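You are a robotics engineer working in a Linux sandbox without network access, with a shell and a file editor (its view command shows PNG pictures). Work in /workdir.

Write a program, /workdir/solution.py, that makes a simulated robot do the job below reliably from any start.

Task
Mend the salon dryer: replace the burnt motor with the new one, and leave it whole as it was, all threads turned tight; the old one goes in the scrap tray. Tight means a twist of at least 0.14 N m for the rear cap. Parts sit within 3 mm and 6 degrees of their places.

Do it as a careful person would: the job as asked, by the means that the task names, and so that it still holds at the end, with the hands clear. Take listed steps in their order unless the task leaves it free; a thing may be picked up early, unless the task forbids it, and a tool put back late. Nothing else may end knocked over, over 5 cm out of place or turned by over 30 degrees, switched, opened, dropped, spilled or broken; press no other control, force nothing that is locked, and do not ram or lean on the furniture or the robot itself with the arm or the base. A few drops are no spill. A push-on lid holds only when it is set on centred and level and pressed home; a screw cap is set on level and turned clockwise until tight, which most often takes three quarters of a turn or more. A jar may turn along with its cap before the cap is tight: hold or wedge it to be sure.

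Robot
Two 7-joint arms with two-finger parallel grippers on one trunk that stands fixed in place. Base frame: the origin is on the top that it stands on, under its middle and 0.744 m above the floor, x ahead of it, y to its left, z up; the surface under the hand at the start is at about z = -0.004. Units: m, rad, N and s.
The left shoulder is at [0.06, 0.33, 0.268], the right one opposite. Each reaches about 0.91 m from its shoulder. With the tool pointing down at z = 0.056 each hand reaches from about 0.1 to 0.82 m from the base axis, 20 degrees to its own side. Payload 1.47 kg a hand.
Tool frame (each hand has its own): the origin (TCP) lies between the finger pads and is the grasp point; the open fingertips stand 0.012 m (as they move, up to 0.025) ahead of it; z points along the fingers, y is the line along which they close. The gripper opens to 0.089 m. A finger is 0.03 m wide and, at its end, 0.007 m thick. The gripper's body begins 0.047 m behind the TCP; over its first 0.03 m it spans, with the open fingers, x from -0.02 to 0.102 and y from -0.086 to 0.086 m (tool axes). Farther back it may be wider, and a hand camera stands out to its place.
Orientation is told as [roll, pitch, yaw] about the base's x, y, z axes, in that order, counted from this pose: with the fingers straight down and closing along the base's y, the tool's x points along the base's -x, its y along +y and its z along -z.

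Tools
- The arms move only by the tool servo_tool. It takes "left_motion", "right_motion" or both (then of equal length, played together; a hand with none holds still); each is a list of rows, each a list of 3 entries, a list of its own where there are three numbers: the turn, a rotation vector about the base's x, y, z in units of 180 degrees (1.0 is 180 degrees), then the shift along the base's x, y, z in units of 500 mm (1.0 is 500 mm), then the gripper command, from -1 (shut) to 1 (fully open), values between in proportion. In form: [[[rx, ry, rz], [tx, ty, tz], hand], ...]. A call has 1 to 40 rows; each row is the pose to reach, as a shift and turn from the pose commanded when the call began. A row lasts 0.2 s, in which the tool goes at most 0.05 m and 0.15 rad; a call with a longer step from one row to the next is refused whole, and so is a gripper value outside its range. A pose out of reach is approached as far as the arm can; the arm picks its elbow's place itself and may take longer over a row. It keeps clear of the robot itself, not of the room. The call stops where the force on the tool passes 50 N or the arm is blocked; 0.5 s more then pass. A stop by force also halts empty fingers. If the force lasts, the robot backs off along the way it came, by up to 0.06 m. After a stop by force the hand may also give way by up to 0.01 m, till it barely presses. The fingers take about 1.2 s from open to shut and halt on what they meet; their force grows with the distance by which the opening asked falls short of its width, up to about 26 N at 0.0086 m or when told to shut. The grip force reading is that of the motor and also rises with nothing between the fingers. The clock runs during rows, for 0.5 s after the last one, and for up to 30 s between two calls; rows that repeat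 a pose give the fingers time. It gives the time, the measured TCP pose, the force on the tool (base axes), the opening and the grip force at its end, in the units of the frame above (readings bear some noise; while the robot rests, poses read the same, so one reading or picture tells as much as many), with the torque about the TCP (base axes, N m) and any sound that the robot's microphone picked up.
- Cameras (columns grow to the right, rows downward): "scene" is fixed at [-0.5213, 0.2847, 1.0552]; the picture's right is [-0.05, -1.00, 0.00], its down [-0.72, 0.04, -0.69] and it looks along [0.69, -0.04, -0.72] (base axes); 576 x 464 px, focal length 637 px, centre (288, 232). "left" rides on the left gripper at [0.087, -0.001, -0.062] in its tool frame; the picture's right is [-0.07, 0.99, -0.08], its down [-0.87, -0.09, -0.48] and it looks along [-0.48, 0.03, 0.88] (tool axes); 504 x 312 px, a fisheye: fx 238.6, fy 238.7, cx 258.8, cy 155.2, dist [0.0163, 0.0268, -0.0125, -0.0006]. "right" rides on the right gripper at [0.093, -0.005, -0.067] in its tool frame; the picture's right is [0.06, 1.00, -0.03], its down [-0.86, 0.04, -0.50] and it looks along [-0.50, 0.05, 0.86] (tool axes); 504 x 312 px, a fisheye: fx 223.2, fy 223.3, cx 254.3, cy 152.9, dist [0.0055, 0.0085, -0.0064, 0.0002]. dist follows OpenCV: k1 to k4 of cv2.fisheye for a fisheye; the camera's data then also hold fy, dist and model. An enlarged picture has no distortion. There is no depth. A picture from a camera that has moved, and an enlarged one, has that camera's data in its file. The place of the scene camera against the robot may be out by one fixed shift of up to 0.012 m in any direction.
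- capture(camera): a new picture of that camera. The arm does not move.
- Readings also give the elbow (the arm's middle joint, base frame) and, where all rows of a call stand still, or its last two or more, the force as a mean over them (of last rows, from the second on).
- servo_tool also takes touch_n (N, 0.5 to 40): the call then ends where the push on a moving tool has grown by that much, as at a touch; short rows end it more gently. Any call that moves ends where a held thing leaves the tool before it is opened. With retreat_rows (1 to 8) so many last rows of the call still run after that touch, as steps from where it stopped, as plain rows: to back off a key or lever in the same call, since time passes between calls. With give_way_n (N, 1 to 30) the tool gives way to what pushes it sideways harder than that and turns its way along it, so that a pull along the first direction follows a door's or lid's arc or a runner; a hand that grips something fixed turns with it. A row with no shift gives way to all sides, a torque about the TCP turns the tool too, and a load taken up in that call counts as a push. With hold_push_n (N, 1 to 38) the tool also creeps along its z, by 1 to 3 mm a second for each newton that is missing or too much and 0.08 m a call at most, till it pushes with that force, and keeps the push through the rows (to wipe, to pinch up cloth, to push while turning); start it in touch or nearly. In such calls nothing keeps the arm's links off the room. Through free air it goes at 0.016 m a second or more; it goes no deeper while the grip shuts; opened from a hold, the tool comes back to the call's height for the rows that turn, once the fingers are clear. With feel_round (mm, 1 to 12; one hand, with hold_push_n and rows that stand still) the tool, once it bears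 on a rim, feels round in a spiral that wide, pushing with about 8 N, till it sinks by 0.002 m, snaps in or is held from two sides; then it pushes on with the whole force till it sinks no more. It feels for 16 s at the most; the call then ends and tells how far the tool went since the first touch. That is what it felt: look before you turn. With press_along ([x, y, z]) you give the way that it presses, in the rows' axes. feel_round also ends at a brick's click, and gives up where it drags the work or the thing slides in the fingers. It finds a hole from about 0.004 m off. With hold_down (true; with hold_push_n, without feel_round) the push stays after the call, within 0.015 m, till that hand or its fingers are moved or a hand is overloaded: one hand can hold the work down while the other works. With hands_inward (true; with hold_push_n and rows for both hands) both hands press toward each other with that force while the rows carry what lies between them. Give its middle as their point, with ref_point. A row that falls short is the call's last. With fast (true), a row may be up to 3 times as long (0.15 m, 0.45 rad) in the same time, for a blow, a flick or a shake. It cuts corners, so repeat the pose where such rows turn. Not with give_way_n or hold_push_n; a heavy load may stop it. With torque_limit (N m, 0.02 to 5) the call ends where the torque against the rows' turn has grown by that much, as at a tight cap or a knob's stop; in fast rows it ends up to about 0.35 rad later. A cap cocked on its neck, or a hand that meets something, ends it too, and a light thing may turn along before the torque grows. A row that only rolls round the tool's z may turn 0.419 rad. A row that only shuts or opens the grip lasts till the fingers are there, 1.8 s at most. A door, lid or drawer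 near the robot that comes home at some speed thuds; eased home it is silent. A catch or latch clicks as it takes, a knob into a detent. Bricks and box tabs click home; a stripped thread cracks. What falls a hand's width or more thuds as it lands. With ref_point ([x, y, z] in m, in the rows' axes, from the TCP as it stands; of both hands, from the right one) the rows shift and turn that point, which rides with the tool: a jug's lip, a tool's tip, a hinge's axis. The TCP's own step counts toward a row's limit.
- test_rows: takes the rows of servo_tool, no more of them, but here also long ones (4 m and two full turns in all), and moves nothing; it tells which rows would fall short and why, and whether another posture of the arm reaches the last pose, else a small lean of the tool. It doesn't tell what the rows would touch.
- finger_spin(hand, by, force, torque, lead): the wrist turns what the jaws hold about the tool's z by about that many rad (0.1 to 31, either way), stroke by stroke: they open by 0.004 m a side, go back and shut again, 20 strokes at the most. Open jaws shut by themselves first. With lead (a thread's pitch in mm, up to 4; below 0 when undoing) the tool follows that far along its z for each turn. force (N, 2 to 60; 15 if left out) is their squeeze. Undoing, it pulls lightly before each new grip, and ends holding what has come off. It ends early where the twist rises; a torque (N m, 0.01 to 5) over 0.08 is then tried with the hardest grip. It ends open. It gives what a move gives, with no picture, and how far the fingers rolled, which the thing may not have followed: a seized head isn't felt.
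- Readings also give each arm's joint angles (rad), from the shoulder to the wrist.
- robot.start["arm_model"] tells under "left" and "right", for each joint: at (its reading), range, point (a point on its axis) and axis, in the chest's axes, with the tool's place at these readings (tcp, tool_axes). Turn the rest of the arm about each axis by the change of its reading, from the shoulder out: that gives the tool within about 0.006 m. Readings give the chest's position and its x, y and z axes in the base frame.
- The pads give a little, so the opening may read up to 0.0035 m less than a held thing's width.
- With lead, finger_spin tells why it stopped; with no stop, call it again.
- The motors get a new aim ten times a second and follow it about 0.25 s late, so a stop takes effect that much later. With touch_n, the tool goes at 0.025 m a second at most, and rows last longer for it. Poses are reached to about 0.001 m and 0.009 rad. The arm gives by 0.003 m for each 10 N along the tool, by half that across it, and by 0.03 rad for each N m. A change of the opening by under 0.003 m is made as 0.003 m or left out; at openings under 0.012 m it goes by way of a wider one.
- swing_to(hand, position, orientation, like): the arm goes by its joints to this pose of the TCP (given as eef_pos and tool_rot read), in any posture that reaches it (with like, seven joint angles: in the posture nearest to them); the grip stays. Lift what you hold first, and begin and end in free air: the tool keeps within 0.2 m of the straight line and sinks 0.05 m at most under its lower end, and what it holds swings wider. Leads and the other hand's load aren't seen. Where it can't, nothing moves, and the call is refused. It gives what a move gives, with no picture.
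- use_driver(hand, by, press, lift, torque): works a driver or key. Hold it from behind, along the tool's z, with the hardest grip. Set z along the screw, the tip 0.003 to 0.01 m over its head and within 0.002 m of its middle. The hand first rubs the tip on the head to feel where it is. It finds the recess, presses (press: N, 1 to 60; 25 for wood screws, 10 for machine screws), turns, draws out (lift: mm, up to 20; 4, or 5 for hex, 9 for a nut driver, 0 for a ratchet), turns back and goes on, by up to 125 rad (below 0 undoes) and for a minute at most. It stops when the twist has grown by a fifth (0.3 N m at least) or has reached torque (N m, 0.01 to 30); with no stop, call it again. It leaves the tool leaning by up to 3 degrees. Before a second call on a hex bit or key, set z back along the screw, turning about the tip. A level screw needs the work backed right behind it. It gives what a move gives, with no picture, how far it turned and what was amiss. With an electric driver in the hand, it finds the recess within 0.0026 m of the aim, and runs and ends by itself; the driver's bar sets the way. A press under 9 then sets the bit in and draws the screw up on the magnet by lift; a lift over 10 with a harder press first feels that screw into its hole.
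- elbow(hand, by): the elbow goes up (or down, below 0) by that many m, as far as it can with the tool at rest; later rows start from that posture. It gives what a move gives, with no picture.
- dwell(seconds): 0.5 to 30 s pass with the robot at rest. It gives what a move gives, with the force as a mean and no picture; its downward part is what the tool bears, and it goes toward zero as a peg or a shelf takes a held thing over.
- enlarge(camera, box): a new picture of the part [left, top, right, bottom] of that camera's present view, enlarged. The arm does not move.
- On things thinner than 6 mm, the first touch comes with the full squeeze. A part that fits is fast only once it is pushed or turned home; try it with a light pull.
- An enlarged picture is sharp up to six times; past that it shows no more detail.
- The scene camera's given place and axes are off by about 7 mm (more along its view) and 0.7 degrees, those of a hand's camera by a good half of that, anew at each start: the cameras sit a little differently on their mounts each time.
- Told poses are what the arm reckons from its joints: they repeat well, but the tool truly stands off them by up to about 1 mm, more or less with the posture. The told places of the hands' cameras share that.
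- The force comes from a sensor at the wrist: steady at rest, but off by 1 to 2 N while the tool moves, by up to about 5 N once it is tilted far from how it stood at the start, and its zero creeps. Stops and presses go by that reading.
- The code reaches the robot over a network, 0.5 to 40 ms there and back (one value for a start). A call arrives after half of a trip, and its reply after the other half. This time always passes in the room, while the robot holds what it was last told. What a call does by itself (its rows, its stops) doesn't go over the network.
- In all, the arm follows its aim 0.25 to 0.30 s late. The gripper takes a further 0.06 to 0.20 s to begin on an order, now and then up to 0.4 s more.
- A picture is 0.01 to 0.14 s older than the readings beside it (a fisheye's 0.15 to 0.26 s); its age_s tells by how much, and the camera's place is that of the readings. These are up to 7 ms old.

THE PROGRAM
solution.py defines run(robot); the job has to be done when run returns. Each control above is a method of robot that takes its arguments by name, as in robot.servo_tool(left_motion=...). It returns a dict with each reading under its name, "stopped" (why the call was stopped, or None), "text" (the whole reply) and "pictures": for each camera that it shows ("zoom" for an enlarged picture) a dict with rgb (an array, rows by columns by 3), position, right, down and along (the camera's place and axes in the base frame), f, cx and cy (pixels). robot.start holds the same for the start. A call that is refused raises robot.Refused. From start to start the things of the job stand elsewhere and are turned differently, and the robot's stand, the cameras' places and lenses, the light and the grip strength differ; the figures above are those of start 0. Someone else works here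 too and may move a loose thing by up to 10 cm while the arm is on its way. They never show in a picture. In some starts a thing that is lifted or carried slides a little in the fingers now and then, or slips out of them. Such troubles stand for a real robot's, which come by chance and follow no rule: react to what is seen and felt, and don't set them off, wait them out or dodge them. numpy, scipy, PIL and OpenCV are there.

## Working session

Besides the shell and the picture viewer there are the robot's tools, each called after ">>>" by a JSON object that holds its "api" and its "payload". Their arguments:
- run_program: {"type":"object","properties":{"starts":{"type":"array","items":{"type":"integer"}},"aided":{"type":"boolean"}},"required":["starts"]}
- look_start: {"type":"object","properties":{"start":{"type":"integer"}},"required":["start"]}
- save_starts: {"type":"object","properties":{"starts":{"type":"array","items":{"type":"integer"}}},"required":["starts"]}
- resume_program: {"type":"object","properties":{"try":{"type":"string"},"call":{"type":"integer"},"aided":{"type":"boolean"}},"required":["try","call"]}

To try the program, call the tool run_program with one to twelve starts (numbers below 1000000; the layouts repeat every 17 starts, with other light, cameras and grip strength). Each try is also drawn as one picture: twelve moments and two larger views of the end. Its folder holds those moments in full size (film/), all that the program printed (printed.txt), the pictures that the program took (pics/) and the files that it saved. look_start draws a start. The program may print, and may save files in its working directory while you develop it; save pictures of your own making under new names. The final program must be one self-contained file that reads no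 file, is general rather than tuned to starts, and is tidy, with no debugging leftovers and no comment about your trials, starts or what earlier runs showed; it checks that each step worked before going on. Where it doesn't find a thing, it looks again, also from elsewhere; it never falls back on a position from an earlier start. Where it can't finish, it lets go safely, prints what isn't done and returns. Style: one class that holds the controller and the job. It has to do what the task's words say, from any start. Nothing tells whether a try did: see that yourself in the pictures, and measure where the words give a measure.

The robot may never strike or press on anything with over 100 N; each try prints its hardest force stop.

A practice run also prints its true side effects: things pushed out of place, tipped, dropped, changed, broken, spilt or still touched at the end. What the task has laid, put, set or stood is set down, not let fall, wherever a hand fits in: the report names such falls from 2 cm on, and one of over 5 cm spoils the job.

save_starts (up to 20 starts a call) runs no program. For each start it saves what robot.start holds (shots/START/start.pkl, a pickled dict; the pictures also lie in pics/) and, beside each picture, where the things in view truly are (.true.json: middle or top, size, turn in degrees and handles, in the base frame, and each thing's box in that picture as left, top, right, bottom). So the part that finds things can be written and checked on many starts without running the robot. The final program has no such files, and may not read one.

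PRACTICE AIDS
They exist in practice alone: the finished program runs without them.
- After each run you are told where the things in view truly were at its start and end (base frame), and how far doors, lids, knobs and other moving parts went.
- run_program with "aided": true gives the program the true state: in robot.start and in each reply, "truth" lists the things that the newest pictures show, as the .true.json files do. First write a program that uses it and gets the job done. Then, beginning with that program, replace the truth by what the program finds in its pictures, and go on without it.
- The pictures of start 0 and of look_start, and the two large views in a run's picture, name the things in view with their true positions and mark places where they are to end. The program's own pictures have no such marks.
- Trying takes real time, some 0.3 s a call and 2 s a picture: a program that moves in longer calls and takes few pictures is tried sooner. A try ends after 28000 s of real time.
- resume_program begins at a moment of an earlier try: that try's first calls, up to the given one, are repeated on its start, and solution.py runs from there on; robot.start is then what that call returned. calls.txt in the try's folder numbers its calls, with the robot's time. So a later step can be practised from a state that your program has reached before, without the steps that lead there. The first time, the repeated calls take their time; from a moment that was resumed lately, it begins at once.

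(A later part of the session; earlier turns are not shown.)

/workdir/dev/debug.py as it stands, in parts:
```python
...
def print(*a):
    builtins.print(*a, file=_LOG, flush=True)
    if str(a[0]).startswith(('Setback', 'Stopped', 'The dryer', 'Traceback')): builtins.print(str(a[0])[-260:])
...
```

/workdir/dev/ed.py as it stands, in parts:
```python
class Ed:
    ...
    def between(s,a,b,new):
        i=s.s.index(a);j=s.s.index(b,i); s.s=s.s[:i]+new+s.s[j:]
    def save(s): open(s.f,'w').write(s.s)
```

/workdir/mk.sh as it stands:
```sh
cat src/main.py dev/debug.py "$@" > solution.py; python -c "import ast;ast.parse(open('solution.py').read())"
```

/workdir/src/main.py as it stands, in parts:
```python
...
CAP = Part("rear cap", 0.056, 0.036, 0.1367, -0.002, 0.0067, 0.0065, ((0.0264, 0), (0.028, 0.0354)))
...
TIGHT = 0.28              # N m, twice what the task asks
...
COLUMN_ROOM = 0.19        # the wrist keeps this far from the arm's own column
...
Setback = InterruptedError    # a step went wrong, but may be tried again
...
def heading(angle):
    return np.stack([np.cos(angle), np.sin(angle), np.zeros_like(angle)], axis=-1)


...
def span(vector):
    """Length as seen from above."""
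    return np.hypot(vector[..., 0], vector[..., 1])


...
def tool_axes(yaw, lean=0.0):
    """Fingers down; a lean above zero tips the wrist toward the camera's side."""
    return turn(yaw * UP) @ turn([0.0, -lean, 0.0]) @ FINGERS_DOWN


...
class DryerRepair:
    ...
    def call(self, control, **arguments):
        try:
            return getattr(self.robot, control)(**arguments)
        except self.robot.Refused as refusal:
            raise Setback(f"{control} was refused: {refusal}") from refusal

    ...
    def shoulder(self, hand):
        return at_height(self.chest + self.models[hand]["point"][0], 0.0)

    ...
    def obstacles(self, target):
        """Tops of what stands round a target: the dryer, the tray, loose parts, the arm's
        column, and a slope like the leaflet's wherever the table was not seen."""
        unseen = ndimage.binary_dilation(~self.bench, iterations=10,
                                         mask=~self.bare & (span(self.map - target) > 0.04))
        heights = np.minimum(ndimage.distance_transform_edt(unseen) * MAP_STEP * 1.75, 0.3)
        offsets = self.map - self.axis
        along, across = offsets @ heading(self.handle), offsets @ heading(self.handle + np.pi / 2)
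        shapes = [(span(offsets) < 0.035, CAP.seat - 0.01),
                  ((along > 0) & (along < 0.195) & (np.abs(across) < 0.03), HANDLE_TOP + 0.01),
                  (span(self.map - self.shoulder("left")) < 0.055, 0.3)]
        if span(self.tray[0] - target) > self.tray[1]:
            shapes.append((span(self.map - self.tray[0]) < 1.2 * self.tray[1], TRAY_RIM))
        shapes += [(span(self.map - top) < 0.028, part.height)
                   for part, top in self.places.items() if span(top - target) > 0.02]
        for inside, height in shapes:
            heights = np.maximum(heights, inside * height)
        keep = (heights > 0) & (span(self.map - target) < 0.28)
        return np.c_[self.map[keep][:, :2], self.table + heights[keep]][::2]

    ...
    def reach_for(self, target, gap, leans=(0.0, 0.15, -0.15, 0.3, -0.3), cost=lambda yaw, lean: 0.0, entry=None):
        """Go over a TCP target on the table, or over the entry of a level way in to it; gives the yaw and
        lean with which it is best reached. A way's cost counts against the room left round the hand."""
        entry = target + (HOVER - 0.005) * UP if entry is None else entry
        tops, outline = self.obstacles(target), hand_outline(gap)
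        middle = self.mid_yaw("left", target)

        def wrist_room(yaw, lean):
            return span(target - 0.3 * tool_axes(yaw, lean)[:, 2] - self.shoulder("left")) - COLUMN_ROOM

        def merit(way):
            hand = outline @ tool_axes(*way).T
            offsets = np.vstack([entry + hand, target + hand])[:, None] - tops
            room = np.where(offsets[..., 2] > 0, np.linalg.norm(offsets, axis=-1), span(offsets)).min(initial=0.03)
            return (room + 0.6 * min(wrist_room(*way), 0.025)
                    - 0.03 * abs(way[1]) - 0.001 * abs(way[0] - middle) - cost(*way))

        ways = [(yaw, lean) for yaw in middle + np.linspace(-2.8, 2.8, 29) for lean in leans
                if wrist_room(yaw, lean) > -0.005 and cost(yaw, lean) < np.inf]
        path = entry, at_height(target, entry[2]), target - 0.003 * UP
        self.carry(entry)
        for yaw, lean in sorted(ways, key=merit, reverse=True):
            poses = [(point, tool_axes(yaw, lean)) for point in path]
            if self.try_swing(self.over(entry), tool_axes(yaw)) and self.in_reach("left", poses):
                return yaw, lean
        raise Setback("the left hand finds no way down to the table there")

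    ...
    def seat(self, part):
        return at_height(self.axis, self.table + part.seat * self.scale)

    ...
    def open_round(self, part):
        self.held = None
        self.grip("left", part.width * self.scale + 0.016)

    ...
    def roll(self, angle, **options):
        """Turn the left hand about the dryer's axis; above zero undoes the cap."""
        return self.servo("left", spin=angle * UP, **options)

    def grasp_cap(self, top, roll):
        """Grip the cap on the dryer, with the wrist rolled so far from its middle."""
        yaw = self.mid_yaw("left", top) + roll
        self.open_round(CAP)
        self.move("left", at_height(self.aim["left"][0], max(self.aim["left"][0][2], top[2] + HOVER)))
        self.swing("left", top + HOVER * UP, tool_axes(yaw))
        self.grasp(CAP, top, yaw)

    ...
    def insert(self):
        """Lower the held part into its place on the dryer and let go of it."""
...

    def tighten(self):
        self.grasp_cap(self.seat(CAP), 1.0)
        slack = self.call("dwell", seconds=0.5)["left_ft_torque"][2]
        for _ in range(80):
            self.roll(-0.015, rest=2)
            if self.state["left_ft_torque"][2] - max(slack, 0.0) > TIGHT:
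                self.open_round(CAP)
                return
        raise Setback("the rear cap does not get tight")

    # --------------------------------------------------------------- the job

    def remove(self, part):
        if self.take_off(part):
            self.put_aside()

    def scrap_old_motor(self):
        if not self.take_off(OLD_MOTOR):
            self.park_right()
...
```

```bash
cd /workdir && grep -B9 -A3 "^Setback" runs/054_start256/log.txt | cut -c1-330; grep -E "TABLE|REACH|TEST" runs/054_start256/log.txt | cut -c1-200; for f in runs/054_start*/log.txt; do echo $f $(grep -c "out of reach" $f) $(grep -c -E "TEST|REFUSED" $f) $(grep PRESSED $f | awk '{print $NF}') $(grep "roll<tighten" $f | tail -1 | grep -o "Tz[-0-9.]*") $(grep -E "^SIGHT" $f | grep -c "None") $(grep -i -o -E "(thud|crack|click)" $f | sort | uniq -c | tr '\n' ' '); done
```

```text
  135 258.3 l draw_up<take_off<scrap_old_motor p[313.1 249.6 162.6] r[0.002, 0.0, -1.464] F[-0.8, 0.0, 0.3] Tz-0.01 g0.0356
  136 259.3 l rise<draw_up<take_off p[313.1 250.  217.6] r[0.0, 0.002, -1.464] F[-0.5, 0.0, -0.1] Tz-0.01 g0.0356
  138 261.9 l carry<reach_for<put_in_tray p[315.1 340.5 217.5] r[-0.002, 0.005, -1.119] F[-0.7, 0.0, -0.4] Tz-0.01 g0.0356
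  139 263.7 l swing<try_swing<reach_for p[314.8 340.5 217.3] r[0.0, 0.0, -1.873] F[-1.0, 0.4, 0.1] Tz-0.01 g0.0356
REACH [0.2086 0.3103 0.0526] [1.4 0.4]
  143 270.2 l move_clear<put_in_tray<scrap_old_motor p[314.8 340.4  95.4] r[-0.002, -0.398, -1.873] F[-0.7, 0.0, 0.5] Tz0.04 g0.0356
  144 275.1 l move_clear<put_in_tray<scrap_old_motor p[208.7 310.3  95.4] r[-0.002, -0.398, -1.873] F[-0.7, 0.0, 0.2] Tz0.03 g0.0356
  145 276.4 l move_clear<put_down<put_in_tray p[209.7 314.   77.5] r[-0.004, -0.4, -1.873] F[-0.7, -0.2, -0.1] Tz0.03 g0.0356
  146 278.6 l lower<put_down<put_in_tray p[209.9 314.1  65.3] r[-0.002, -0.398, -1.873] F[-0.4, -0.1, -0.1] Tz0.02 g0.0356 left hand out of reach, approached as far as the arm can: row 8 (row 8: the arm would meet the robot's body; short by 0.004 m and 0.0 rad)
Setback: the left hand fell short
  147 279.4 l rise<carry<reach_for p[209.8 314.3 100.6] r[-0.002, -0.398, -1.871] F[-0.5, -0.2, 0.0] Tz0.02 g0.0356
  148 280.8 l rise<carry<reach_for p[248.6 310.2 217.6] r[-0.002, -0.398, -1.873] F[-0.4, -0.2, 0.3] Tz0.02 g0.0356
  150 285.9 l carry<reach_for<free_spot p[398.4 472.3 217.3] r[-0.003, -0.4, -1.373] F[-0.8, -0.4, 0.6] Tz0.06 g0.0356
REACH [0.3907 0.3723 0.0174] [0.2 0. ]
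TABLE -0.0029 0.966 handle -84.0 tray (array([0.1937, 0.3123, 0.0144]), np.float64(0.059228371579843446))
REACH [0.3907 0.3723 0.0221] [0.2 0. ]
REACH [0.3067 0.4283 0.0221] [-0.2  0. ]
REACH [0.2086 0.3103 0.0526] [1.4 0.4]
REACH [0.3987 0.4723 0.0221] [0.4 0. ]
REACH [0.3987 0.4723 0.0486] [0. 0.]
REACH [0.4    0.4735 0.0486] [-0.8  0. ]
REACH [0.2117 0.3236 0.0526] [0.6 0.3]
REACH [0.1078 0.2043 0.0486] [0.  0.3]
REACH [0.3067 0.4283 0.0224] [-0.2  0. ]
REACH [0.3907 0.3723 0.0299] [0. 0.]
runs/054_start220/log.txt 0 0 -0.0 0.0003 Tz0.3 1
runs/054_start222/log.txt 0 0 0.0001 0.0007 Tz0.54 0
runs/054_start223/log.txt 0 0 0.0012 0.0014 Tz0.38 1
runs/054_start224/log.txt 0 0 0.0002 0.0008 Tz0.39 1
runs/054_start225/log.txt 0 0 0.0001 0.0007 Tz0.68 0
runs/054_start226/log.txt 0 0 0.0002 0.0005 Tz0.44 0
runs/054_start227/log.txt 0 2 0.0011 0.0014 Tz0.54 0
runs/054_start228/log.txt 0 0 -0.0003 -0.0 Tz0.51 0
runs/054_start229/log.txt 0 0 0.0012 0.0017 Tz0.53 0
runs/054_start230/log.txt 0 0 0.0008 0.0013 Tz0.79 0
runs/054_start239/log.txt 0 0 0.0006 0.0012 Tz0.35 1
runs/054_start256/log.txt 1 0 0.0006 0.0012 Tz0.34 2
```

```bash
cd /workdir && for s in 230 225 222 220; do echo $s; grep -E "screw_down|tighten" runs/054_start$s/log.txt | grep -E "^ +[0-9]+ [0-9.]+ l (roll|grip<squeeze)" | tail -14 | cut -c1-210 | sed 's/<[a-z_<>]*//'; done; for f in runs/0[34]*/log.txt; do grep "roll<tighten" $f | tail -1 | grep -o "Tz[-0-9.]*"; done | sort | uniq -c | tr '\n' ' '
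```

```text
230
  290 533.7 l roll p[313.  144.6 135.8] r[-0.001, -0.005, -2.871] F[0.2, -1.1, 0.7] Tz0.2 g0.0572
  291 534.8 l roll p[313.  144.6 135.8] r[-0.002, -0.006, -2.892] F[0.4, -1.6, 0.8] Tz0.19 g0.0572
  292 535.9 l roll p[312.7 144.3 135.8] r[-0.002, -0.002, -2.904] F[0.2, -0.4, 3.3] Tz0.24 g0.0572
  293 537.0 l roll p[312.8 144.2 135.8] r[-0.003, -0.004, -2.915] F[0.9, -1.3, 0.6] Tz0.24 g0.0572
  294 538.1 l roll p[312.6 144.5 135.7] r[-0.002, -0.002, -2.936] F[0.5, -0.6, 0.8] Tz0.21 g0.0572
  295 539.3 l roll p[312.7 144.4 135.7] r[-0.005, -0.004, -2.944] F[1.1, -1.4, 0.2] Tz0.26 g0.0572
  296 540.4 l roll p[312.6 144.6 135.6] r[-0.003, -0.002, -2.965] F[0.6, -0.7, 1.0] Tz0.24 g0.0572
  297 541.5 l roll p[312.4 144.7 135.4] r[-0.004, -0.002, -2.976] F[0.7, -1.8, 0.7] Tz0.24 g0.0572
  298 542.6 l roll p[312.4 144.8 135.4] r[-0.004, -0.002, -2.992] F[0.5, -1.2, 1.1] Tz0.25 g0.0572
  299 543.8 l roll p[312.6 144.7 135.3] r[-0.005, -0.001, -3.011] F[1.4, -1.4, 0.6] Tz0.27 g0.0572
  300 544.9 l roll p[312.  144.6 135.4] r[-0.007, 0.003, -3.019] F[2.4, 0.8, 1.0] Tz0.26 g0.0572
  301 546.0 l roll p[312.4 144.9 135.4] r[-0.005, 0.0, -3.039] F[1.6, -0.2, 0.4] Tz0.22 g0.0572
  302 547.1 l roll p[312.4 144.8 135.4] r[-0.005, 0.002, -3.049] F[1.9, -0.8, 0.7] Tz0.27 g0.0572
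  303 548.3 l roll p[312.8 144.8 135.3] r[-0.007, 0.0, -3.052] F[2.5, 0.6, 0.8] Tz0.79 g0.0572
225
  281 522.6 l roll p[347.9 213.8 126.9] r[0.0, -0.002, -2.582] F[0.8, -0.7, 0.4] Tz0.17 g0.0565
  282 523.8 l roll p[348.  213.8 126.9] r[-0.002, -0.002, -2.593] F[0.5, -0.7, 0.4] Tz0.19 g0.0565
  283 524.9 l roll p[348.1 213.8 126.9] r[-0.002, -0.002, -2.607] F[0.5, -0.4, 0.4] Tz0.2 g0.0565
  284 526.1 l roll p[348.1 213.9 126.9] r[-0.002, -0.002, -2.623] F[0.3, -0.3, 0.2] Tz0.2 g0.0565
  285 527.3 l roll p[347.9 213.7 126.9] r[-0.002, 0.0, -2.637] F[1.7, -0.9, 0.1] Tz0.21 g0.0565
  286 528.5 l roll p[348.1 213.7 126.9] r[-0.002, -0.002, -2.651] F[0.8, -0.4, 0.2] Tz0.21 g0.0565
  287 529.6 l roll p[347.7 214.  126.9] r[0.0, 0.0, -2.67] F[1.7, -1.6, 0.1] Tz0.23 g0.0565
  288 530.8 l roll p[347.9 214.  126.9] r[0.0, 0.0, -2.684] F[0.6, -0.6, -0.1] Tz0.22 g0.0565
  289 532.0 l roll p[347.8 213.7 126.9] r[-0.002, 0.002, -2.697] F[1.2, 1.6, 0.0] Tz0.23 g0.0565
  290 533.1 l roll p[348.  213.7 126.9] r[-0.002, 0.0, -2.718] F[0.2, -0.6, -0.2] Tz0.22 g0.0565
  291 534.3 l roll p[348.1 213.7 126.9] r[-0.004, -0.002, -2.728] F[0.3, -0.9, -0.1] Tz0.21 g0.0565
  292 535.5 l roll p[347.7 214.  126.9] r[0.0, 0.0, -2.747] F[1.9, -1.8, 0.1] Tz0.22 g0.0565
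  293 536.7 l roll p[347.9 214.  126.8] r[0.0, 0.0, -2.756] F[0.9, -0.7, 0.0] Tz0.24 g0.0565
  294 537.9 l roll p[348.2 213.9 126.8] r[-0.002, 0.0, -2.761] F[1.3, -1.0, 0.0] Tz0.68 g0.0565
222
  275 495.8 l roll p[313.3 250.8 129.1] r[-0.005, -0.002, -2.528] F[-0.3, 0.2, 1.1] Tz-0.23 g0.0549 stopped in row 4 (left hand): the torque grew by the amount asked; the commanded pose 
  289 519.7 l roll p[313.2 250.7 128.1] r[-0.002, -0.002, -2.454] F[1.5, 0.4, 0.0] Tz0.16 g0.0543
  290 520.9 l roll p[313.4 250.7 128.2] r[-0.003, -0.003, -2.466] F[1.5, 0.4, 0.4] Tz0.19 g0.0543
  291 522.0 l roll p[313.8 250.6 128.2] r[-0.002, -0.002, -2.482] F[2.0, 0.4, 0.5] Tz0.22 g0.0543
  292 523.1 l roll p[313.9 250.6 128.1] r[-0.003, -0.002, -2.497] F[1.5, 0.5, 0.2] Tz0.21 g0.0543
  293 524.3 l roll p[313.5 250.3 128.2] r[-0.003, 0.002, -2.511] F[2.7, 2.2, 0.3] Tz0.23 g0.0543
  294 525.4 l roll p[313.7 250.3 128.2] r[-0.003, 0.0, -2.527] F[1.7, 0.7, 0.3] Tz0.23 g0.0543
  295 526.5 l roll p[313.9 250.5 128.2] r[-0.004, 0.0, -2.543] F[1.8, 1.2, 0.6] Tz0.23 g0.0543
  296 527.7 l roll p[313.6 250.5 128.2] r[-0.004, 0.002, -2.555] F[2.2, 0.7, 0.3] Tz0.18 g0.0543
  297 528.8 l roll p[313.8 250.5 128.2] r[-0.003, 0.0, -2.569] F[1.4, 0.6, 0.8] Tz0.23 g0.0543
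  298 530.0 l roll p[313.6 250.4 128.2] r[-0.004, 0.002, -2.586] F[2.4, 2.9, 0.3] Tz0.24 g0.0543
  299 531.1 l roll p[313.8 250.4 128.2] r[-0.004, 0.002, -2.602] F[1.6, 0.9, 0.3] Tz0.24 g0.0543
  300 532.2 l roll p[313.9 250.6 128.1] r[-0.004, 0.0, -2.618] F[1.3, 1.3, 0.3] Tz0.24 g0.0543
  301 533.4 l roll p[313.6 250.6 128.2] r[-0.003, 0.003, -2.618] F[4.1, 0.9, 0.4] Tz0.54 g0.0543
220
  305 557.6 l roll p[234.8 198.8 136.5] r[-0.003, 0.002, -2.885] F[0.3, 0.6, 0.0] Tz0.17 g0.0564
  306 558.8 l roll p[234.8 198.7 136.5] r[-0.005, 0.002, -2.897] F[-0.3, -0.6, 0.1] Tz0.21 g0.0564
  307 560.0 l roll p[234.7 199.  136.4] r[-0.002, 0.002, -2.915] F[0.1, -0.3, 0.0] Tz0.21 g0.0564
  308 561.1 l roll p[234.8 199.  136.4] r[-0.002, 0.002, -2.932] F[-0.3, -0.6, 0.1] Tz0.23 g0.0564
  309 562.3 l roll p[234.8 199.  136.4] r[-0.002, 0.001, -2.943] F[0.0, -0.5, 0.1] Tz0.22 g0.0564
  310 563.4 l roll p[234.9 199.  136.4] r[-0.003, 0.002, -2.96] F[-0.1, -0.4, 0.1] Tz0.24 g0.0564
  311 564.6 l roll p[234.7 199.  136.4] r[-0.002, 0.002, -2.976] F[0.1, -0.5, 0.1] Tz0.24 g0.0564
  312 565.7 l roll p[234.8 199.  136.4] r[-0.003, 0.002, -2.986] F[-0.2, -0.6, 0.1] Tz0.25 g0.0564
  313 566.9 l roll p[234.8 199.  136.4] r[-0.003, 0.001, -3.006] F[0.1, -0.7, 0.1] Tz0.25 g0.0564
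  314 568.0 l roll p[234.9 199.  136.4] r[-0.004, 0.002, -3.021] F[0.0, -0.7, 0.0] Tz0.25 g0.0564
  315 569.2 l roll p[234.6 199.  136.4] r[-0.004, 0.004, -3.032] F[2.0, 1.4, 0.2] Tz0.23 g0.0564
  316 570.4 l roll p[234.7 199.3 136.3] r[-0.003, 0.003, -3.053] F[0.5, 0.1, 0.0] Tz0.21 g0.0564
  317 571.5 l roll p[234.7 198.9 136.3] r[-0.005, 0.002, -3.065] F[0.5, 0.2, 0.2] Tz0.22 g0.0564
  318 572.7 l roll p[234.9 199.2 136.3] r[-0.003, 0.002, -3.074] F[0.6, 0.1, 0.0] Tz0.3 g0.0564
      3 Tz0.29       2 Tz0.3       1 Tz0.31       2 Tz0.32       2 Tz0.34       5 Tz0.35       3 Tz0.36       2 Tz0.38       2 Tz0.39       2 Tz0.4       4 Tz0.41       2 Tz0.42       1 Tz0.44       1 Tz0.45       1 Tz0.46       1 Tz0.47       1 Tz0.48       3 Tz0.49       2 Tz0.5       2 Tz0.51       1 Tz0.52       2 Tz0.53       2 Tz0.54       1 Tz0.55       1 Tz0.56       2 Tz0.57       1 Tz0.61       1 Tz0.62       1 Tz0.63       1 Tz0.65       1 Tz0.68 
```

```bash
cd /workdir && cat > /tmp/e.py <<'E'
import sys; sys.path.insert(0,'dev'); from ed import Ed
e=Ed()
e.between('''    def tighten(self):''','''    # --------------------------------------------------------------- the job''','''    def tighten(self):
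        """Turn the cap on in small steps, the last ones smallest, until the wrist feels it tight."""
        self.grasp_cap(self.seat(CAP), 1.0)
        slack, twist = max(self.call("dwell", seconds=0.5)["left_ft_torque"][2], 0.0), 0.0
        for _ in range(160):
            self.roll(-0.015 if twist < 0.65 * TIGHT else -0.005, rest=2)
            twist = max(twist, self.state["left_ft_torque"][2] - slack)
            if twist > TIGHT:
                self.open_round(CAP)
                return
        raise Setback("the rear cap does not get tight")

''')
e.rep('''            return span(target - 0.3 * tool_axes(yaw, lean)[:, 2] - self.shoulder("left")) - COLUMN_ROOM
''','''            wrist = target - 0.3 * tool_axes(yaw, lean)[:, 2]
            return (self.shoulder("left") - wrist) @ heading(middle) - COLUMN_ROOM
''')
e.rep('if wrist_room(yaw, lean) > -0.005 and','if wrist_room(yaw, lean) > -0.03 and')
e.rep('(span(self.map - self.shoulder("left")) < 0.055, 0.3)','(span(self.map - self.shoulder("left")) < 0.065, 0.3)')
e.save()
E
python /tmp/e.py; awk 'length>120{print FILENAME": "FNR": "length}' src/main.py; cp src/main.py src/v9.py; sh mk.sh
```

```text
(no output)
```

>>> {"api": "run_program", "payload": {"starts": [256,231,232,233,234,235,236,237,238,240,273,251]}}

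```text
start 256: the program ran to its end; ended at 600 s after 351 calls; force stops 0; side effects: none; picture: runs/055_start256/film.png
truly, at the start (base frame, m): new motor middle [0.107, 0.205, 0.018], turned 12.0 degrees; lint filter middle [0.313, 0.25, 0.113], turned -86.0 degrees; rear cap middle [0.313, 0.25, 0.112], turned 6.0 degrees; scrap top [0.192, 0.321, 0.001], turned -82.0 degrees; leaflet middle [0.551, 0.165, 0.13], turned -97.0 degrees; salon dryer middle [0.318, 0.174, 0.052], turned -86.0 degrees; scrap tray middle [0.192, 0.321, 0.008], turned -82.0 degrees
truly, at the end (base frame, m): lint filter middle [0.315, 0.25, 0.113], turned -86.0 degrees; rear cap middle [0.314, 0.25, 0.111], turned 173.0 degrees; burnt motor middle [0.203, 0.308, 0.022], turned -156.0 degrees; scrap top [0.192, 0.321, 0.001], turned -82.0 degrees; salon dryer middle [0.318, 0.174, 0.052], turned -87.0 degrees; leaflet middle [0.551, 0.165, 0.13], turned -97.0 degrees; scrap tray middle [0.192, 0.321, 0.008], turned -82.0 degrees
The dryer is mended.

start 231: the program ran to its end; ended at 609 s after 339 calls; force stops 0; side effects: none; picture: runs/055_start231/film.png
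truly, at the start (base frame, m): new motor middle [0.218, 0.034, 0.013], turned 138.0 degrees; lint filter middle [0.336, 0.213, 0.111], turned -86.0 degrees; rear cap middle [0.336, 0.213, 0.11], turned 54.0 degrees; scrap top [0.266, 0.431, -0.005], turned -87.0 degrees; scrap tray middle [0.266, 0.431, 0.004], turned -87.0 degrees; salon dryer middle [0.342, 0.134, 0.048], turned -86.0 degrees; leaflet middle [0.557, 0.277, 0.134], turned -97.0 degrees
truly, at the end (base frame, m): lint filter middle [0.336, 0.212, 0.111], turned -97.0 degrees; rear cap middle [0.336, 0.213, 0.109], turned -130.0 degrees; burnt motor middle [0.271, 0.423, 0.017], turned -106.0 degrees; scrap top [0.266, 0.431, -0.005], turned -87.0 degrees; salon dryer middle [0.341, 0.134, 0.048], turned -86.0 degrees; leaflet middle [0.557, 0.277, 0.134], turned -97.0 degrees; scrap tray middle [0.266, 0.431, 0.004], turned -87.0 degrees
The dryer is mended.

start 232: the program ran to its end; ended at 560 s after 329 calls; force stops 0; side effects: none; picture: runs/055_start232/film.png
truly, at the start (base frame, m): new motor middle [0.383, 0.164, 0.021], turned -89.0 degrees; lint filter middle [0.323, 0.078, 0.121], turned -141.0 degrees; rear cap middle [0.323, 0.078, 0.121], turned 27.0 degrees; scrap top [0.335, 0.241, 0.002], turned -141.0 degrees; leaflet middle [0.571, -0.074, 0.142], turned -140.0 degrees; salon dryer middle [0.26, 0.027, 0.056], turned -141.0 degrees; scrap tray middle [0.335, 0.241, 0.011], turned -141.0 degrees
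truly, at the end (base frame, m): lint filter middle [0.323, 0.076, 0.121], turned -138.0 degrees; rear cap middle [0.323, 0.077, 0.119], turned -76.0 degrees; burnt motor middle [0.337, 0.249, 0.025], turned -80.0 degrees; scrap top [0.335, 0.241, 0.002], turned -141.0 degrees; salon dryer middle [0.259, 0.027, 0.056], turned -142.0 degrees; scrap tray middle [0.335, 0.241, 0.011], turned -141.0 degrees; leaflet middle [0.571, -0.074, 0.142], turned -140.0 degrees
The dryer is mended.

start 233: the program ran to its end; ended at 555 s after 325 calls; force stops 0; side effects: none; picture: runs/055_start233/film.png
truly, at the start (base frame, m): new motor middle [0.277, 0.29, 0.017], turned -131.0 degrees; lint filter middle [0.363, 0.139, 0.111], turned -130.0 degrees; rear cap middle [0.363, 0.139, 0.109], turned -130.0 degrees; scrap top [0.475, 0.294, 0.0], turned -129.0 degrees; leaflet middle [0.553, -0.046, 0.137], turned -131.0 degrees; salon dryer middle [0.315, 0.081, 0.05], turned -130.0 degrees; scrap tray middle [0.475, 0.294, 0.008], turned -129.0 degrees
truly, at the end (base frame, m): lint filter middle [0.364, 0.138, 0.111], turned -131.0 degrees; rear cap middle [0.364, 0.138, 0.109], turned 134.0 degrees; burnt motor middle [0.473, 0.297, 0.021], turned -127.0 degrees; scrap top [0.475, 0.294, 0.0], turned -129.0 degrees; salon dryer middle [0.314, 0.081, 0.05], turned -131.0 degrees; leaflet middle [0.553, -0.046, 0.137], turned -131.0 degrees; scrap tray middle [0.475, 0.294, 0.008], turned -129.0 degrees
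The dryer is mended.

start 234: the program ran to its end; ended at 594 s after 345 calls; force stops 0; side effects: none; picture: runs/055_start234/film.png
truly, at the start (base frame, m): new motor middle [0.015, 0.188, 0.014], turned 25.0 degrees; lint filter middle [0.324, 0.128, 0.108], turned -136.0 degrees; rear cap middle [0.324, 0.128, 0.108], turned 32.0 degrees; scrap top [0.378, 0.291, -0.003], turned -133.0 degrees; leaflet middle [0.465, 0.025, 0.123], turned -140.0 degrees; salon dryer middle [0.27, 0.075, 0.048], turned -136.0 degrees; scrap tray middle [0.378, 0.291, 0.006], turned -133.0 degrees
truly, at the end (base frame, m): lint filter middle [0.324, 0.127, 0.108], turned -148.0 degrees; rear cap middle [0.324, 0.128, 0.107], turned 173.0 degrees; burnt motor middle [0.38, 0.292, 0.018], turned -105.0 degrees; scrap top [0.378, 0.291, -0.003], turned -133.0 degrees; salon dryer middle [0.27, 0.075, 0.048], turned -136.0 degrees; leaflet middle [0.465, 0.025, 0.123], turned -140.0 degrees; scrap tray middle [0.378, 0.291, 0.006], turned -133.0 degrees
The dryer is mended.

start 235: the simulator could not run this start; take another

start 236: the program ran to its end; ended at 565 s after 338 calls; force stops 0; side effects: none; picture: runs/055_start236/film.png
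truly, at the start (base frame, m): new motor middle [0.104, 0.1, 0.016], turned 33.0 degrees; lint filter middle [0.325, 0.114, 0.11], turned -139.0 degrees; rear cap middle [0.325, 0.114, 0.109], turned -11.0 degrees; scrap top [0.345, 0.294, -0.001], turned -83.0 degrees; leaflet middle [0.471, -0.1, 0.123], turned -145.0 degrees; salon dryer middle [0.268, 0.065, 0.05], turned -139.0 degrees; scrap tray middle [0.345, 0.294, 0.008], turned -83.0 degrees
truly, at the end (base frame, m): lint filter middle [0.324, 0.113, 0.11], turned -57.0 degrees; rear cap middle [0.325, 0.114, 0.108], turned 106.0 degrees; burnt motor middle [0.346, 0.293, 0.02], turned -163.0 degrees; scrap top [0.345, 0.294, -0.001], turned -83.0 degrees; salon dryer middle [0.267, 0.065, 0.05], turned -139.0 degrees; leaflet middle [0.471, -0.1, 0.123], turned -145.0 degrees; scrap tray middle [0.345, 0.294, 0.008], turned -83.0 degrees
The dryer is mended.

start 237: the program ran to its end; ended at 654 s after 398 calls; force stops 0; side effects: none; picture: runs/055_start237/film.png
truly, at the start (base frame, m): new motor middle [0.012, 0.199, 0.021], turned -126.0 degrees; lint filter middle [0.234, 0.199, 0.119], turned -88.0 degrees; rear cap middle [0.234, 0.199, 0.119], turned 88.0 degrees; scrap top [0.275, 0.366, 0.002], turned -84.0 degrees; leaflet middle [0.533, 0.109, 0.126], turned -91.0 degrees; salon dryer middle [0.237, 0.12, 0.056], turned -88.0 degrees; scrap tray middle [0.275, 0.366, 0.011], turned -84.0 degrees
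truly, at the end (base frame, m): lint filter middle [0.235, 0.199, 0.12], turned -54.0 degrees; rear cap middle [0.235, 0.199, 0.118], turned -53.0 degrees; burnt motor middle [0.275, 0.363, 0.025], turned -169.0 degrees; scrap top [0.275, 0.366, 0.002], turned -84.0 degrees; salon dryer middle [0.237, 0.119, 0.056], turned -88.0 degrees; scrap tray middle [0.275, 0.366, 0.011], turned -84.0 degrees; leaflet middle [0.533, 0.109, 0.126], turned -91.0 degrees
The dryer is mended.

start 238: the program ran to its end; ended at 569 s after 331 calls; force stops 0; side effects: none; picture: runs/055_start238/film.png
truly, at the start (base frame, m): new motor middle [0.321, 0.059, 0.018], turned -73.0 degrees; lint filter middle [0.247, 0.111, 0.117], turned -133.0 degrees; rear cap middle [0.247, 0.111, 0.116], turned -46.0 degrees; scrap top [0.235, 0.308, 0.0], turned -78.0 degrees; leaflet middle [0.495, 0.006, 0.139], turned -134.0 degrees; salon dryer middle [0.192, 0.053, 0.054], turned -133.0 degrees; scrap tray middle [0.235, 0.308, 0.009], turned -78.0 degrees
truly, at the end (base frame, m): lint filter middle [0.247, 0.11, 0.118], turned -133.0 degrees; rear cap middle [0.247, 0.111, 0.116], turned -132.0 degrees; burnt motor middle [0.246, 0.305, 0.022], turned -150.0 degrees; scrap top [0.235, 0.308, 0.0], turned -78.0 degrees; salon dryer middle [0.192, 0.053, 0.054], turned -134.0 degrees; leaflet middle [0.495, 0.006, 0.139], turned -134.0 degrees; scrap tray middle [0.235, 0.308, 0.009], turned -78.0 degrees
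The dryer is mended.

start 240: the program ran to its end; ended at 603 s after 351 calls; force stops 0; side effects: none; picture: runs/055_start240/film.png
truly, at the start (base frame, m): new motor middle [0.233, 0.208, 0.02], turned -109.0 degrees; lint filter middle [0.322, 0.18, 0.12], turned -94.0 degrees; rear cap middle [0.322, 0.18, 0.118], turned -94.0 degrees; scrap top [0.24, 0.345, 0.001], turned -43.0 degrees; salon dryer middle [0.317, 0.099, 0.055], turned -94.0 degrees; leaflet middle [0.56, 0.102, 0.133], turned -102.0 degrees; scrap tray middle [0.24, 0.345, 0.011], turned -43.0 degrees
truly, at the end (base frame, m): lint filter middle [0.323, 0.179, 0.12], turned -165.0 degrees; rear cap middle [0.323, 0.179, 0.118], turned 80.0 degrees; burnt motor middle [0.248, 0.344, 0.024], turned -117.0 degrees; scrap top [0.24, 0.345, 0.001], turned -43.0 degrees; salon dryer middle [0.317, 0.098, 0.055], turned -94.0 degrees; leaflet middle [0.56, 0.102, 0.133], turned -102.0 degrees; scrap tray middle [0.24, 0.345, 0.011], turned -43.0 degrees
The dryer is mended.

start 273: the program ran to its end; ended at 623 s after 369 calls; force stops 0; side effects: none; picture: runs/055_start273/film.png
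truly, at the start (base frame, m): new motor middle [0.107, 0.205, 0.018], turned 12.0 degrees; lint filter middle [0.313, 0.25, 0.113], turned -86.0 degrees; rear cap middle [0.313, 0.25, 0.112], turned 6.0 degrees; scrap top [0.192, 0.321, 0.001], turned -82.0 degrees; leaflet middle [0.551, 0.165, 0.13], turned -97.0 degrees; salon dryer middle [0.318, 0.174, 0.052], turned -86.0 degrees; scrap tray middle [0.192, 0.321, 0.008], turned -82.0 degrees
truly, at the end (base frame, m): lint filter middle [0.314, 0.25, 0.113], turned -96.0 degrees; rear cap middle [0.314, 0.25, 0.111], turned 163.0 degrees; burnt motor middle [0.204, 0.314, 0.022], turned -118.0 degrees; scrap top [0.192, 0.321, 0.001], turned -82.0 degrees; salon dryer middle [0.318, 0.174, 0.052], turned -87.0 degrees; leaflet middle [0.551, 0.165, 0.13], turned -97.0 degrees; scrap tray middle [0.192, 0.321, 0.008], turned -82.0 degrees
The dryer is mended.

start 251: the program ran to its end; ended at 654 s after 364 calls; force stops 0; side effects: none; picture: runs/055_start251/film.png
truly, at the start (base frame, m): new motor middle [0.015, 0.188, 0.014], turned 25.0 degrees; lint filter middle [0.324, 0.128, 0.108], turned -136.0 degrees; rear cap middle [0.324, 0.128, 0.108], turned 32.0 degrees; scrap top [0.378, 0.291, -0.003], turned -133.0 degrees; leaflet middle [0.465, 0.025, 0.123], turned -140.0 degrees; salon dryer middle [0.27, 0.075, 0.048], turned -136.0 degrees; scrap tray middle [0.378, 0.291, 0.006], turned -133.0 degrees
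truly, at the end (base frame, m): lint filter middle [0.324, 0.127, 0.108], turned -147.0 degrees; rear cap middle [0.324, 0.128, 0.107], turned 166.0 degrees; burnt motor middle [0.385, 0.296, 0.018], turned -102.0 degrees; scrap top [0.378, 0.291, -0.003], turned -133.0 degrees; salon dryer middle [0.269, 0.075, 0.048], turned -136.0 degrees; leaflet middle [0.465, 0.025, 0.123], turned -140.0 degrees; scrap tray middle [0.378, 0.291, 0.006], turned -133.0 degrees
Setback: stopped in row 2 (left hand): the held thing left the tool; the commanded pose is now the measured one
The dryer is mended.
```

```bash
cd /workdir && cat > dev/sum.sh <<'E'
for f in runs/$1_start*/log.txt; do echo $(echo $f | cut -d/ -f2) oor$(grep -c "out of reach" $f) test$(grep -c -E "TEST|REFUSED" $f) $(grep PRESSED $f | awk '{print $NF}') n$(grep -c "roll<tighten" $f) $(grep "roll<tighten" $f | tail -3 | grep -o "Tz[-0-9.]*") none$(grep -E "^SIGHT" $f | grep -c "None") $(grep -i -o -E "(thud|crack|click)" $f | sort | uniq -c | tr '\n' ' ') $(grep REACH $f | sed -n '3,5p' | sed 's/.*\] \[/[/' | tr -s ' '); done
E
sh dev/sum.sh 055; grep -E "^(SIGHT|REACH|PICKED|INHAND|FELT)" runs/055_start237/log.txt | cut -c1-130; grep "roll<tighten" runs/055_start237/log.txt | grep -o "Tz[-0-9.]*" | tr '\n' ' ' | sed 's/Tz//g'
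```

```text
055_start231 oor0 test0 0.0001 0.0009 n43 Tz0.22 Tz0.21 Tz0.51 none0 [-0.8 0. ] [0.8 0. ] [0. 0.]
055_start232 oor0 test0 -0.0001 0.0003 n39 Tz0.21 Tz0.19 Tz0.43 none0 [-0.6 0. ] [2. 0.] [-0.8 -0.15]
055_start233 oor0 test0 0.001 0.0019 n20 Tz0.27 Tz0.28 Tz0.52 none1 [0. 0.] [1. 0.] [0. 0.]
055_start234 oor0 test0 -0.0001 0.0002 n47 Tz0.26 Tz0.25 Tz0.33 none0 [-0.2 0. ] [1.4 0. ] [0. 0.3]
055_start236 oor0 test0 0.0002 0.0008 n37 Tz0.23 Tz0.24 Tz0.48 none1 [0.8 0. ] [0.6 0. ] [-0.2 0. ]
055_start237 oor0 test0 -0.0001 0.0003 n49 Tz0.18 Tz0.27 Tz0.33 none12 [0.6 0. ] [0. 0.] [0. 0.3]
055_start238 oor0 test0 0.0005 0.0009 n40 Tz0.23 Tz0.23 Tz0.35 none0 [-0.6 0. ] [0.6 0.1] [ 0.8 -0.15]
055_start240 oor0 test0 0.0011 0.0017 n54 Tz0.23 Tz0.23 Tz0.37 none0 [-0.8 0. ] [1. 0.2] [-2.4 0. ]
055_start251 oor0 test0 0.0003 0.0006 n48 Tz0.24 Tz0.24 Tz0.53 none0 [-0.2 0. ] [1.4 0. ] [0. 0.3]
055_start256 oor0 test0 0.0005 0.0009 n34 Tz0.25 Tz0.25 Tz0.51 none2 [-0.2 0. ] [0.6 0.3] [0. 0.3]
055_start273 oor0 test0 0.0007 0.001 n31 Tz0.23 Tz0.23 Tz0.46 none3 [-0.2 0. ] [1. 0.4] [0. 0.3]
SIGHT rear cap [0.235  0.1964 0.1367] -> [0.23   0.2021 0.1367] 
REACH [0.415  0.3844 0.026 ] [0. 0.]
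FELT rear cap [0.2343 0.1988 0.1377] [0.2343 0.1988 0.1377] 
REACH [0.415  0.3844 0.0239] [0. 0.]
FELT lint filter [0.2343 0.1988 0.1305] [0.2343 0.1988 0.1309] 
SIGHT burnt motor [0.2343 0.1988 0.1338] -> [0.2344 0.2041 0.1338] 
REACH [0.375  0.4804 0.0239] [0.6 0. ]
FELT burnt motor [0.2343 0.1988 0.1246] [0.2343 0.1988 0.1258] 
REACH [0.275  0.3624 0.0566] [0. 0.]
SIGHT burnt motor [0.275  0.3624 0.0476] -> [0.2759 0.3626 0.0476] 
SIGHT dryer's neck [0.2343 0.1988 0.1101] -> [0.2343 0.1996 0.1101] 
SIGHT new motor [0.011  0.1964 0.0436] -> [0.0111 0.1989 0.0436] 
REACH [0.0111 0.1989 0.0526] [0.  0.3]
SIGHT new motor [0.0111 0.1989 0.0436] -> [0.0114 0.1984 0.0436] 
SIGHT new motor [0.0114 0.1984 0.0436] -> None 
SIGHT new motor [ 0.243  -0.3156  0.0436] -> None 
SIGHT new motor [0.315  0.3124 0.0436] -> None 
SIGHT new motor [-0.073   0.1164  0.0436] -> None 
SIGHT new motor [0.407  0.3524 0.0436] -> None 
SIGHT new motor [ 0.331  -0.2436  0.0436] -> None 
SIGHT new motor [0.131  0.2644 0.0436] -> None 
SIGHT new motor [ 0.059  -0.0036  0.0436] -> None 
SIGHT new motor [ 0.447  -0.1676  0.0436] -> None 
SIGHT new motor [ 0.391  -0.1996  0.0436] -> None 
SIGHT new motor [0.415  0.3844 0.0436] -> None 
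SIGHT new motor [0.243  0.0204 0.0436] -> None 
SIGHT new motor [-0.085   0.2084  0.0436] -> [-0.0835  0.2064  0.0436] 
REACH [-0.0835  0.2064  0.0526] [-0.2   0.15]
SIGHT new motor [-0.0835  0.2064  0.0436] -> [-0.0836  0.2066  0.0436] 
SIGHT new motor [-0.0836  0.2066  0.0436] -> [-0.084   0.2065  0.0436] 
PICKED new motor [0.0023 0.     0.0106] 0.15 [-0.0843  0.2061  0.2078] 
INHAND new motor [0.0023 0.     0.0106] 0.15 [0.2338 0.201  0.2082] 
INHAND new motor [0.0023 0.     0.0106] 0.15 [0.2339 0.1988 0.184 ] 
INHAND new motor [0.0023 0.     0.0106] 0.15 [0.2339 0.1983 0.183 ] 
SIGHT new motor [0.2343 0.1988 0.1258] -> [0.2351 0.1976 0.1258] 
SIGHT new motor [0.2343 0.1988 0.1258] -> [0.2346 0.1985 0.1258] 
REACH [0.375  0.4804 0.0252] [0. 0.]
SIGHT lint filter [0.375  0.4804 0.0202] -> [0.376  0.4812 0.0202] 
SIGHT lint filter [0.376  0.4812 0.0202] -> [0.3761 0.4808 0.0202] 
PICKED lint filter [0.0001 0.     0.005 ] 0.0 [0.3755 0.4806 0.2139] 
INHAND lint filter [0.0001 0.     0.005 ] 0.0 [0.2343 0.1989 0.214 ] 
SIGHT lint filter [0.2343 0.1988 0.1309] -> [0.2345 0.1981 0.1309] 
SIGHT lint filter [0.2343 0.1988 0.1309] -> [0.2346 0.1981 0.1309] 
REACH [0.415  0.3844 0.0335] [0. 0.]
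SIGHT rear cap [0.415  0.3844 0.0355] -> [0.4163 0.3845 0.0355] 
SIGHT rear cap [0.4163 0.3845 0.0355] -> [0.4161 0.3846 0.0355] 
PICKED rear cap [-0.0002  0.     -0.0015] 0.0 [0.4151 0.3849 0.2202] 
INHAND rear cap [-0.0002  0.     -0.0015] 0.0 [0.2349 0.1986 0.2199] 
FELT rear cap [0.2343 0.1988 0.1364] [0.2343 0.1988 0.1377] 
SIGHT burnt motor [0.275  0.3624 0.0476] -> [0.2761 0.3626 0.0476] 
SIGHT rear cap [0.2343 0.1988 0.1377] -> [0.2354 0.198  0.1377] 
0.08 0.18 0.18 0.18 0.2 0.2 0.2 0.19 0.18 0.21 0.15 0.22 0.21 0.21 0.2 0.18 0.17 0.24 0.25 0.23 0.22 0.22 0.23 0.23 0.23 0.26 0.25 0.22 0.21 0.24 0.24 0.23 0.25 0.25 0.22 0.2 0.2 0.23 0.21 0.25 0.25 0.22 0.26 0.2 0.23 0.2 0.18 0.27 0.33 
```

```bash
cd /workdir && for f in runs/0{2[89],3[0-4],39,47,54,55}_*/log.txt; do grep -H "held thing left" $f | grep -v Setback | sed 's/runs\///; s/\/log.txt://; s/ r\[.*stopped in/ /; s/(left hand).*//' ; grep -H "slipped out" $f; done; ls runs/0{2[89],3[0-4],39,47,54,55}_*/log.txt | wc -l; python - <<'E'
from PIL import Image
im=Image.open('start0/pics/000_scene.png'); print(im.size)
import glob
ims=[Image.open(f).convert('RGB') for f in ('runs/055_start231/pics/000_scene.png','runs/055_start240/pics/000_scene.png')]
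out=Image.new('RGB',(1800,900))
for i,im in enumerate(ims): out.paste(im.crop((296,40,576,320)).resize((900,900),Image.LANCZOS),(900*i,0))
out.save('view/a.png')
E
```

```text
028_start1  215 321.5 l swing<go_over<look_down_on p[140.8 147.9 216.4] r[0.002, -0.274, 2.169] F[0.1, -0.4, 0.1] Tz-0.01 g0.0 heard: thud stopped 
028_start9  170 298.4 l rise<pick_up<set_in p[115.5  -6.4 217.6]  row 5 
028_start9  204 331.7 l rise<pick_up<set_in p[ 83.3  -7.8 200.3]  row 5 
028_start9  267 400.1 l swing<go_over<look_down_on p[174.5  -0.2 218.6] r[-0.004, -0.004, -2.874] F[2.1, 1.3, 0.6] Tz0.01 g0.0127 heard: thud stopped 
031_start102  134 252.2 l swing<go_over<reach_for p[267.6 194.5 222.3] r[0.003, -0.002, -2.663] F[0.1, 0.6, -0.3] Tz-0.02 g0.0008 heard: thud stopped 
031_start106  190 316.2 l rise<pick_up<set_in p[186.2  84.5 186.8]  row 5 
032_start10  164 300.4 l rise<pick_up<f p[217.3  34.2 186. ]  row 5 
032_start10  181 319.8 l rise<pick_up<f p[223.8  41.6 194.3]  row 5 
033_start5  174 312.0 l lower<topple<f p[386.7 412.4  76.3]  row 20 
039_start134  134 253.3 l swing<try_swing<reach_for p[349.1 261.2 216.6] r[0.0, 0.002, -3.14] F[0.0, 0.5, 0.1] Tz-0.01 g0.0 heard: thud stopped 
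055_start251  136 269.1 l rise<draw_up<take_off p[324.5 128.6 214.4]  row 2 
97
(576, 464)
```

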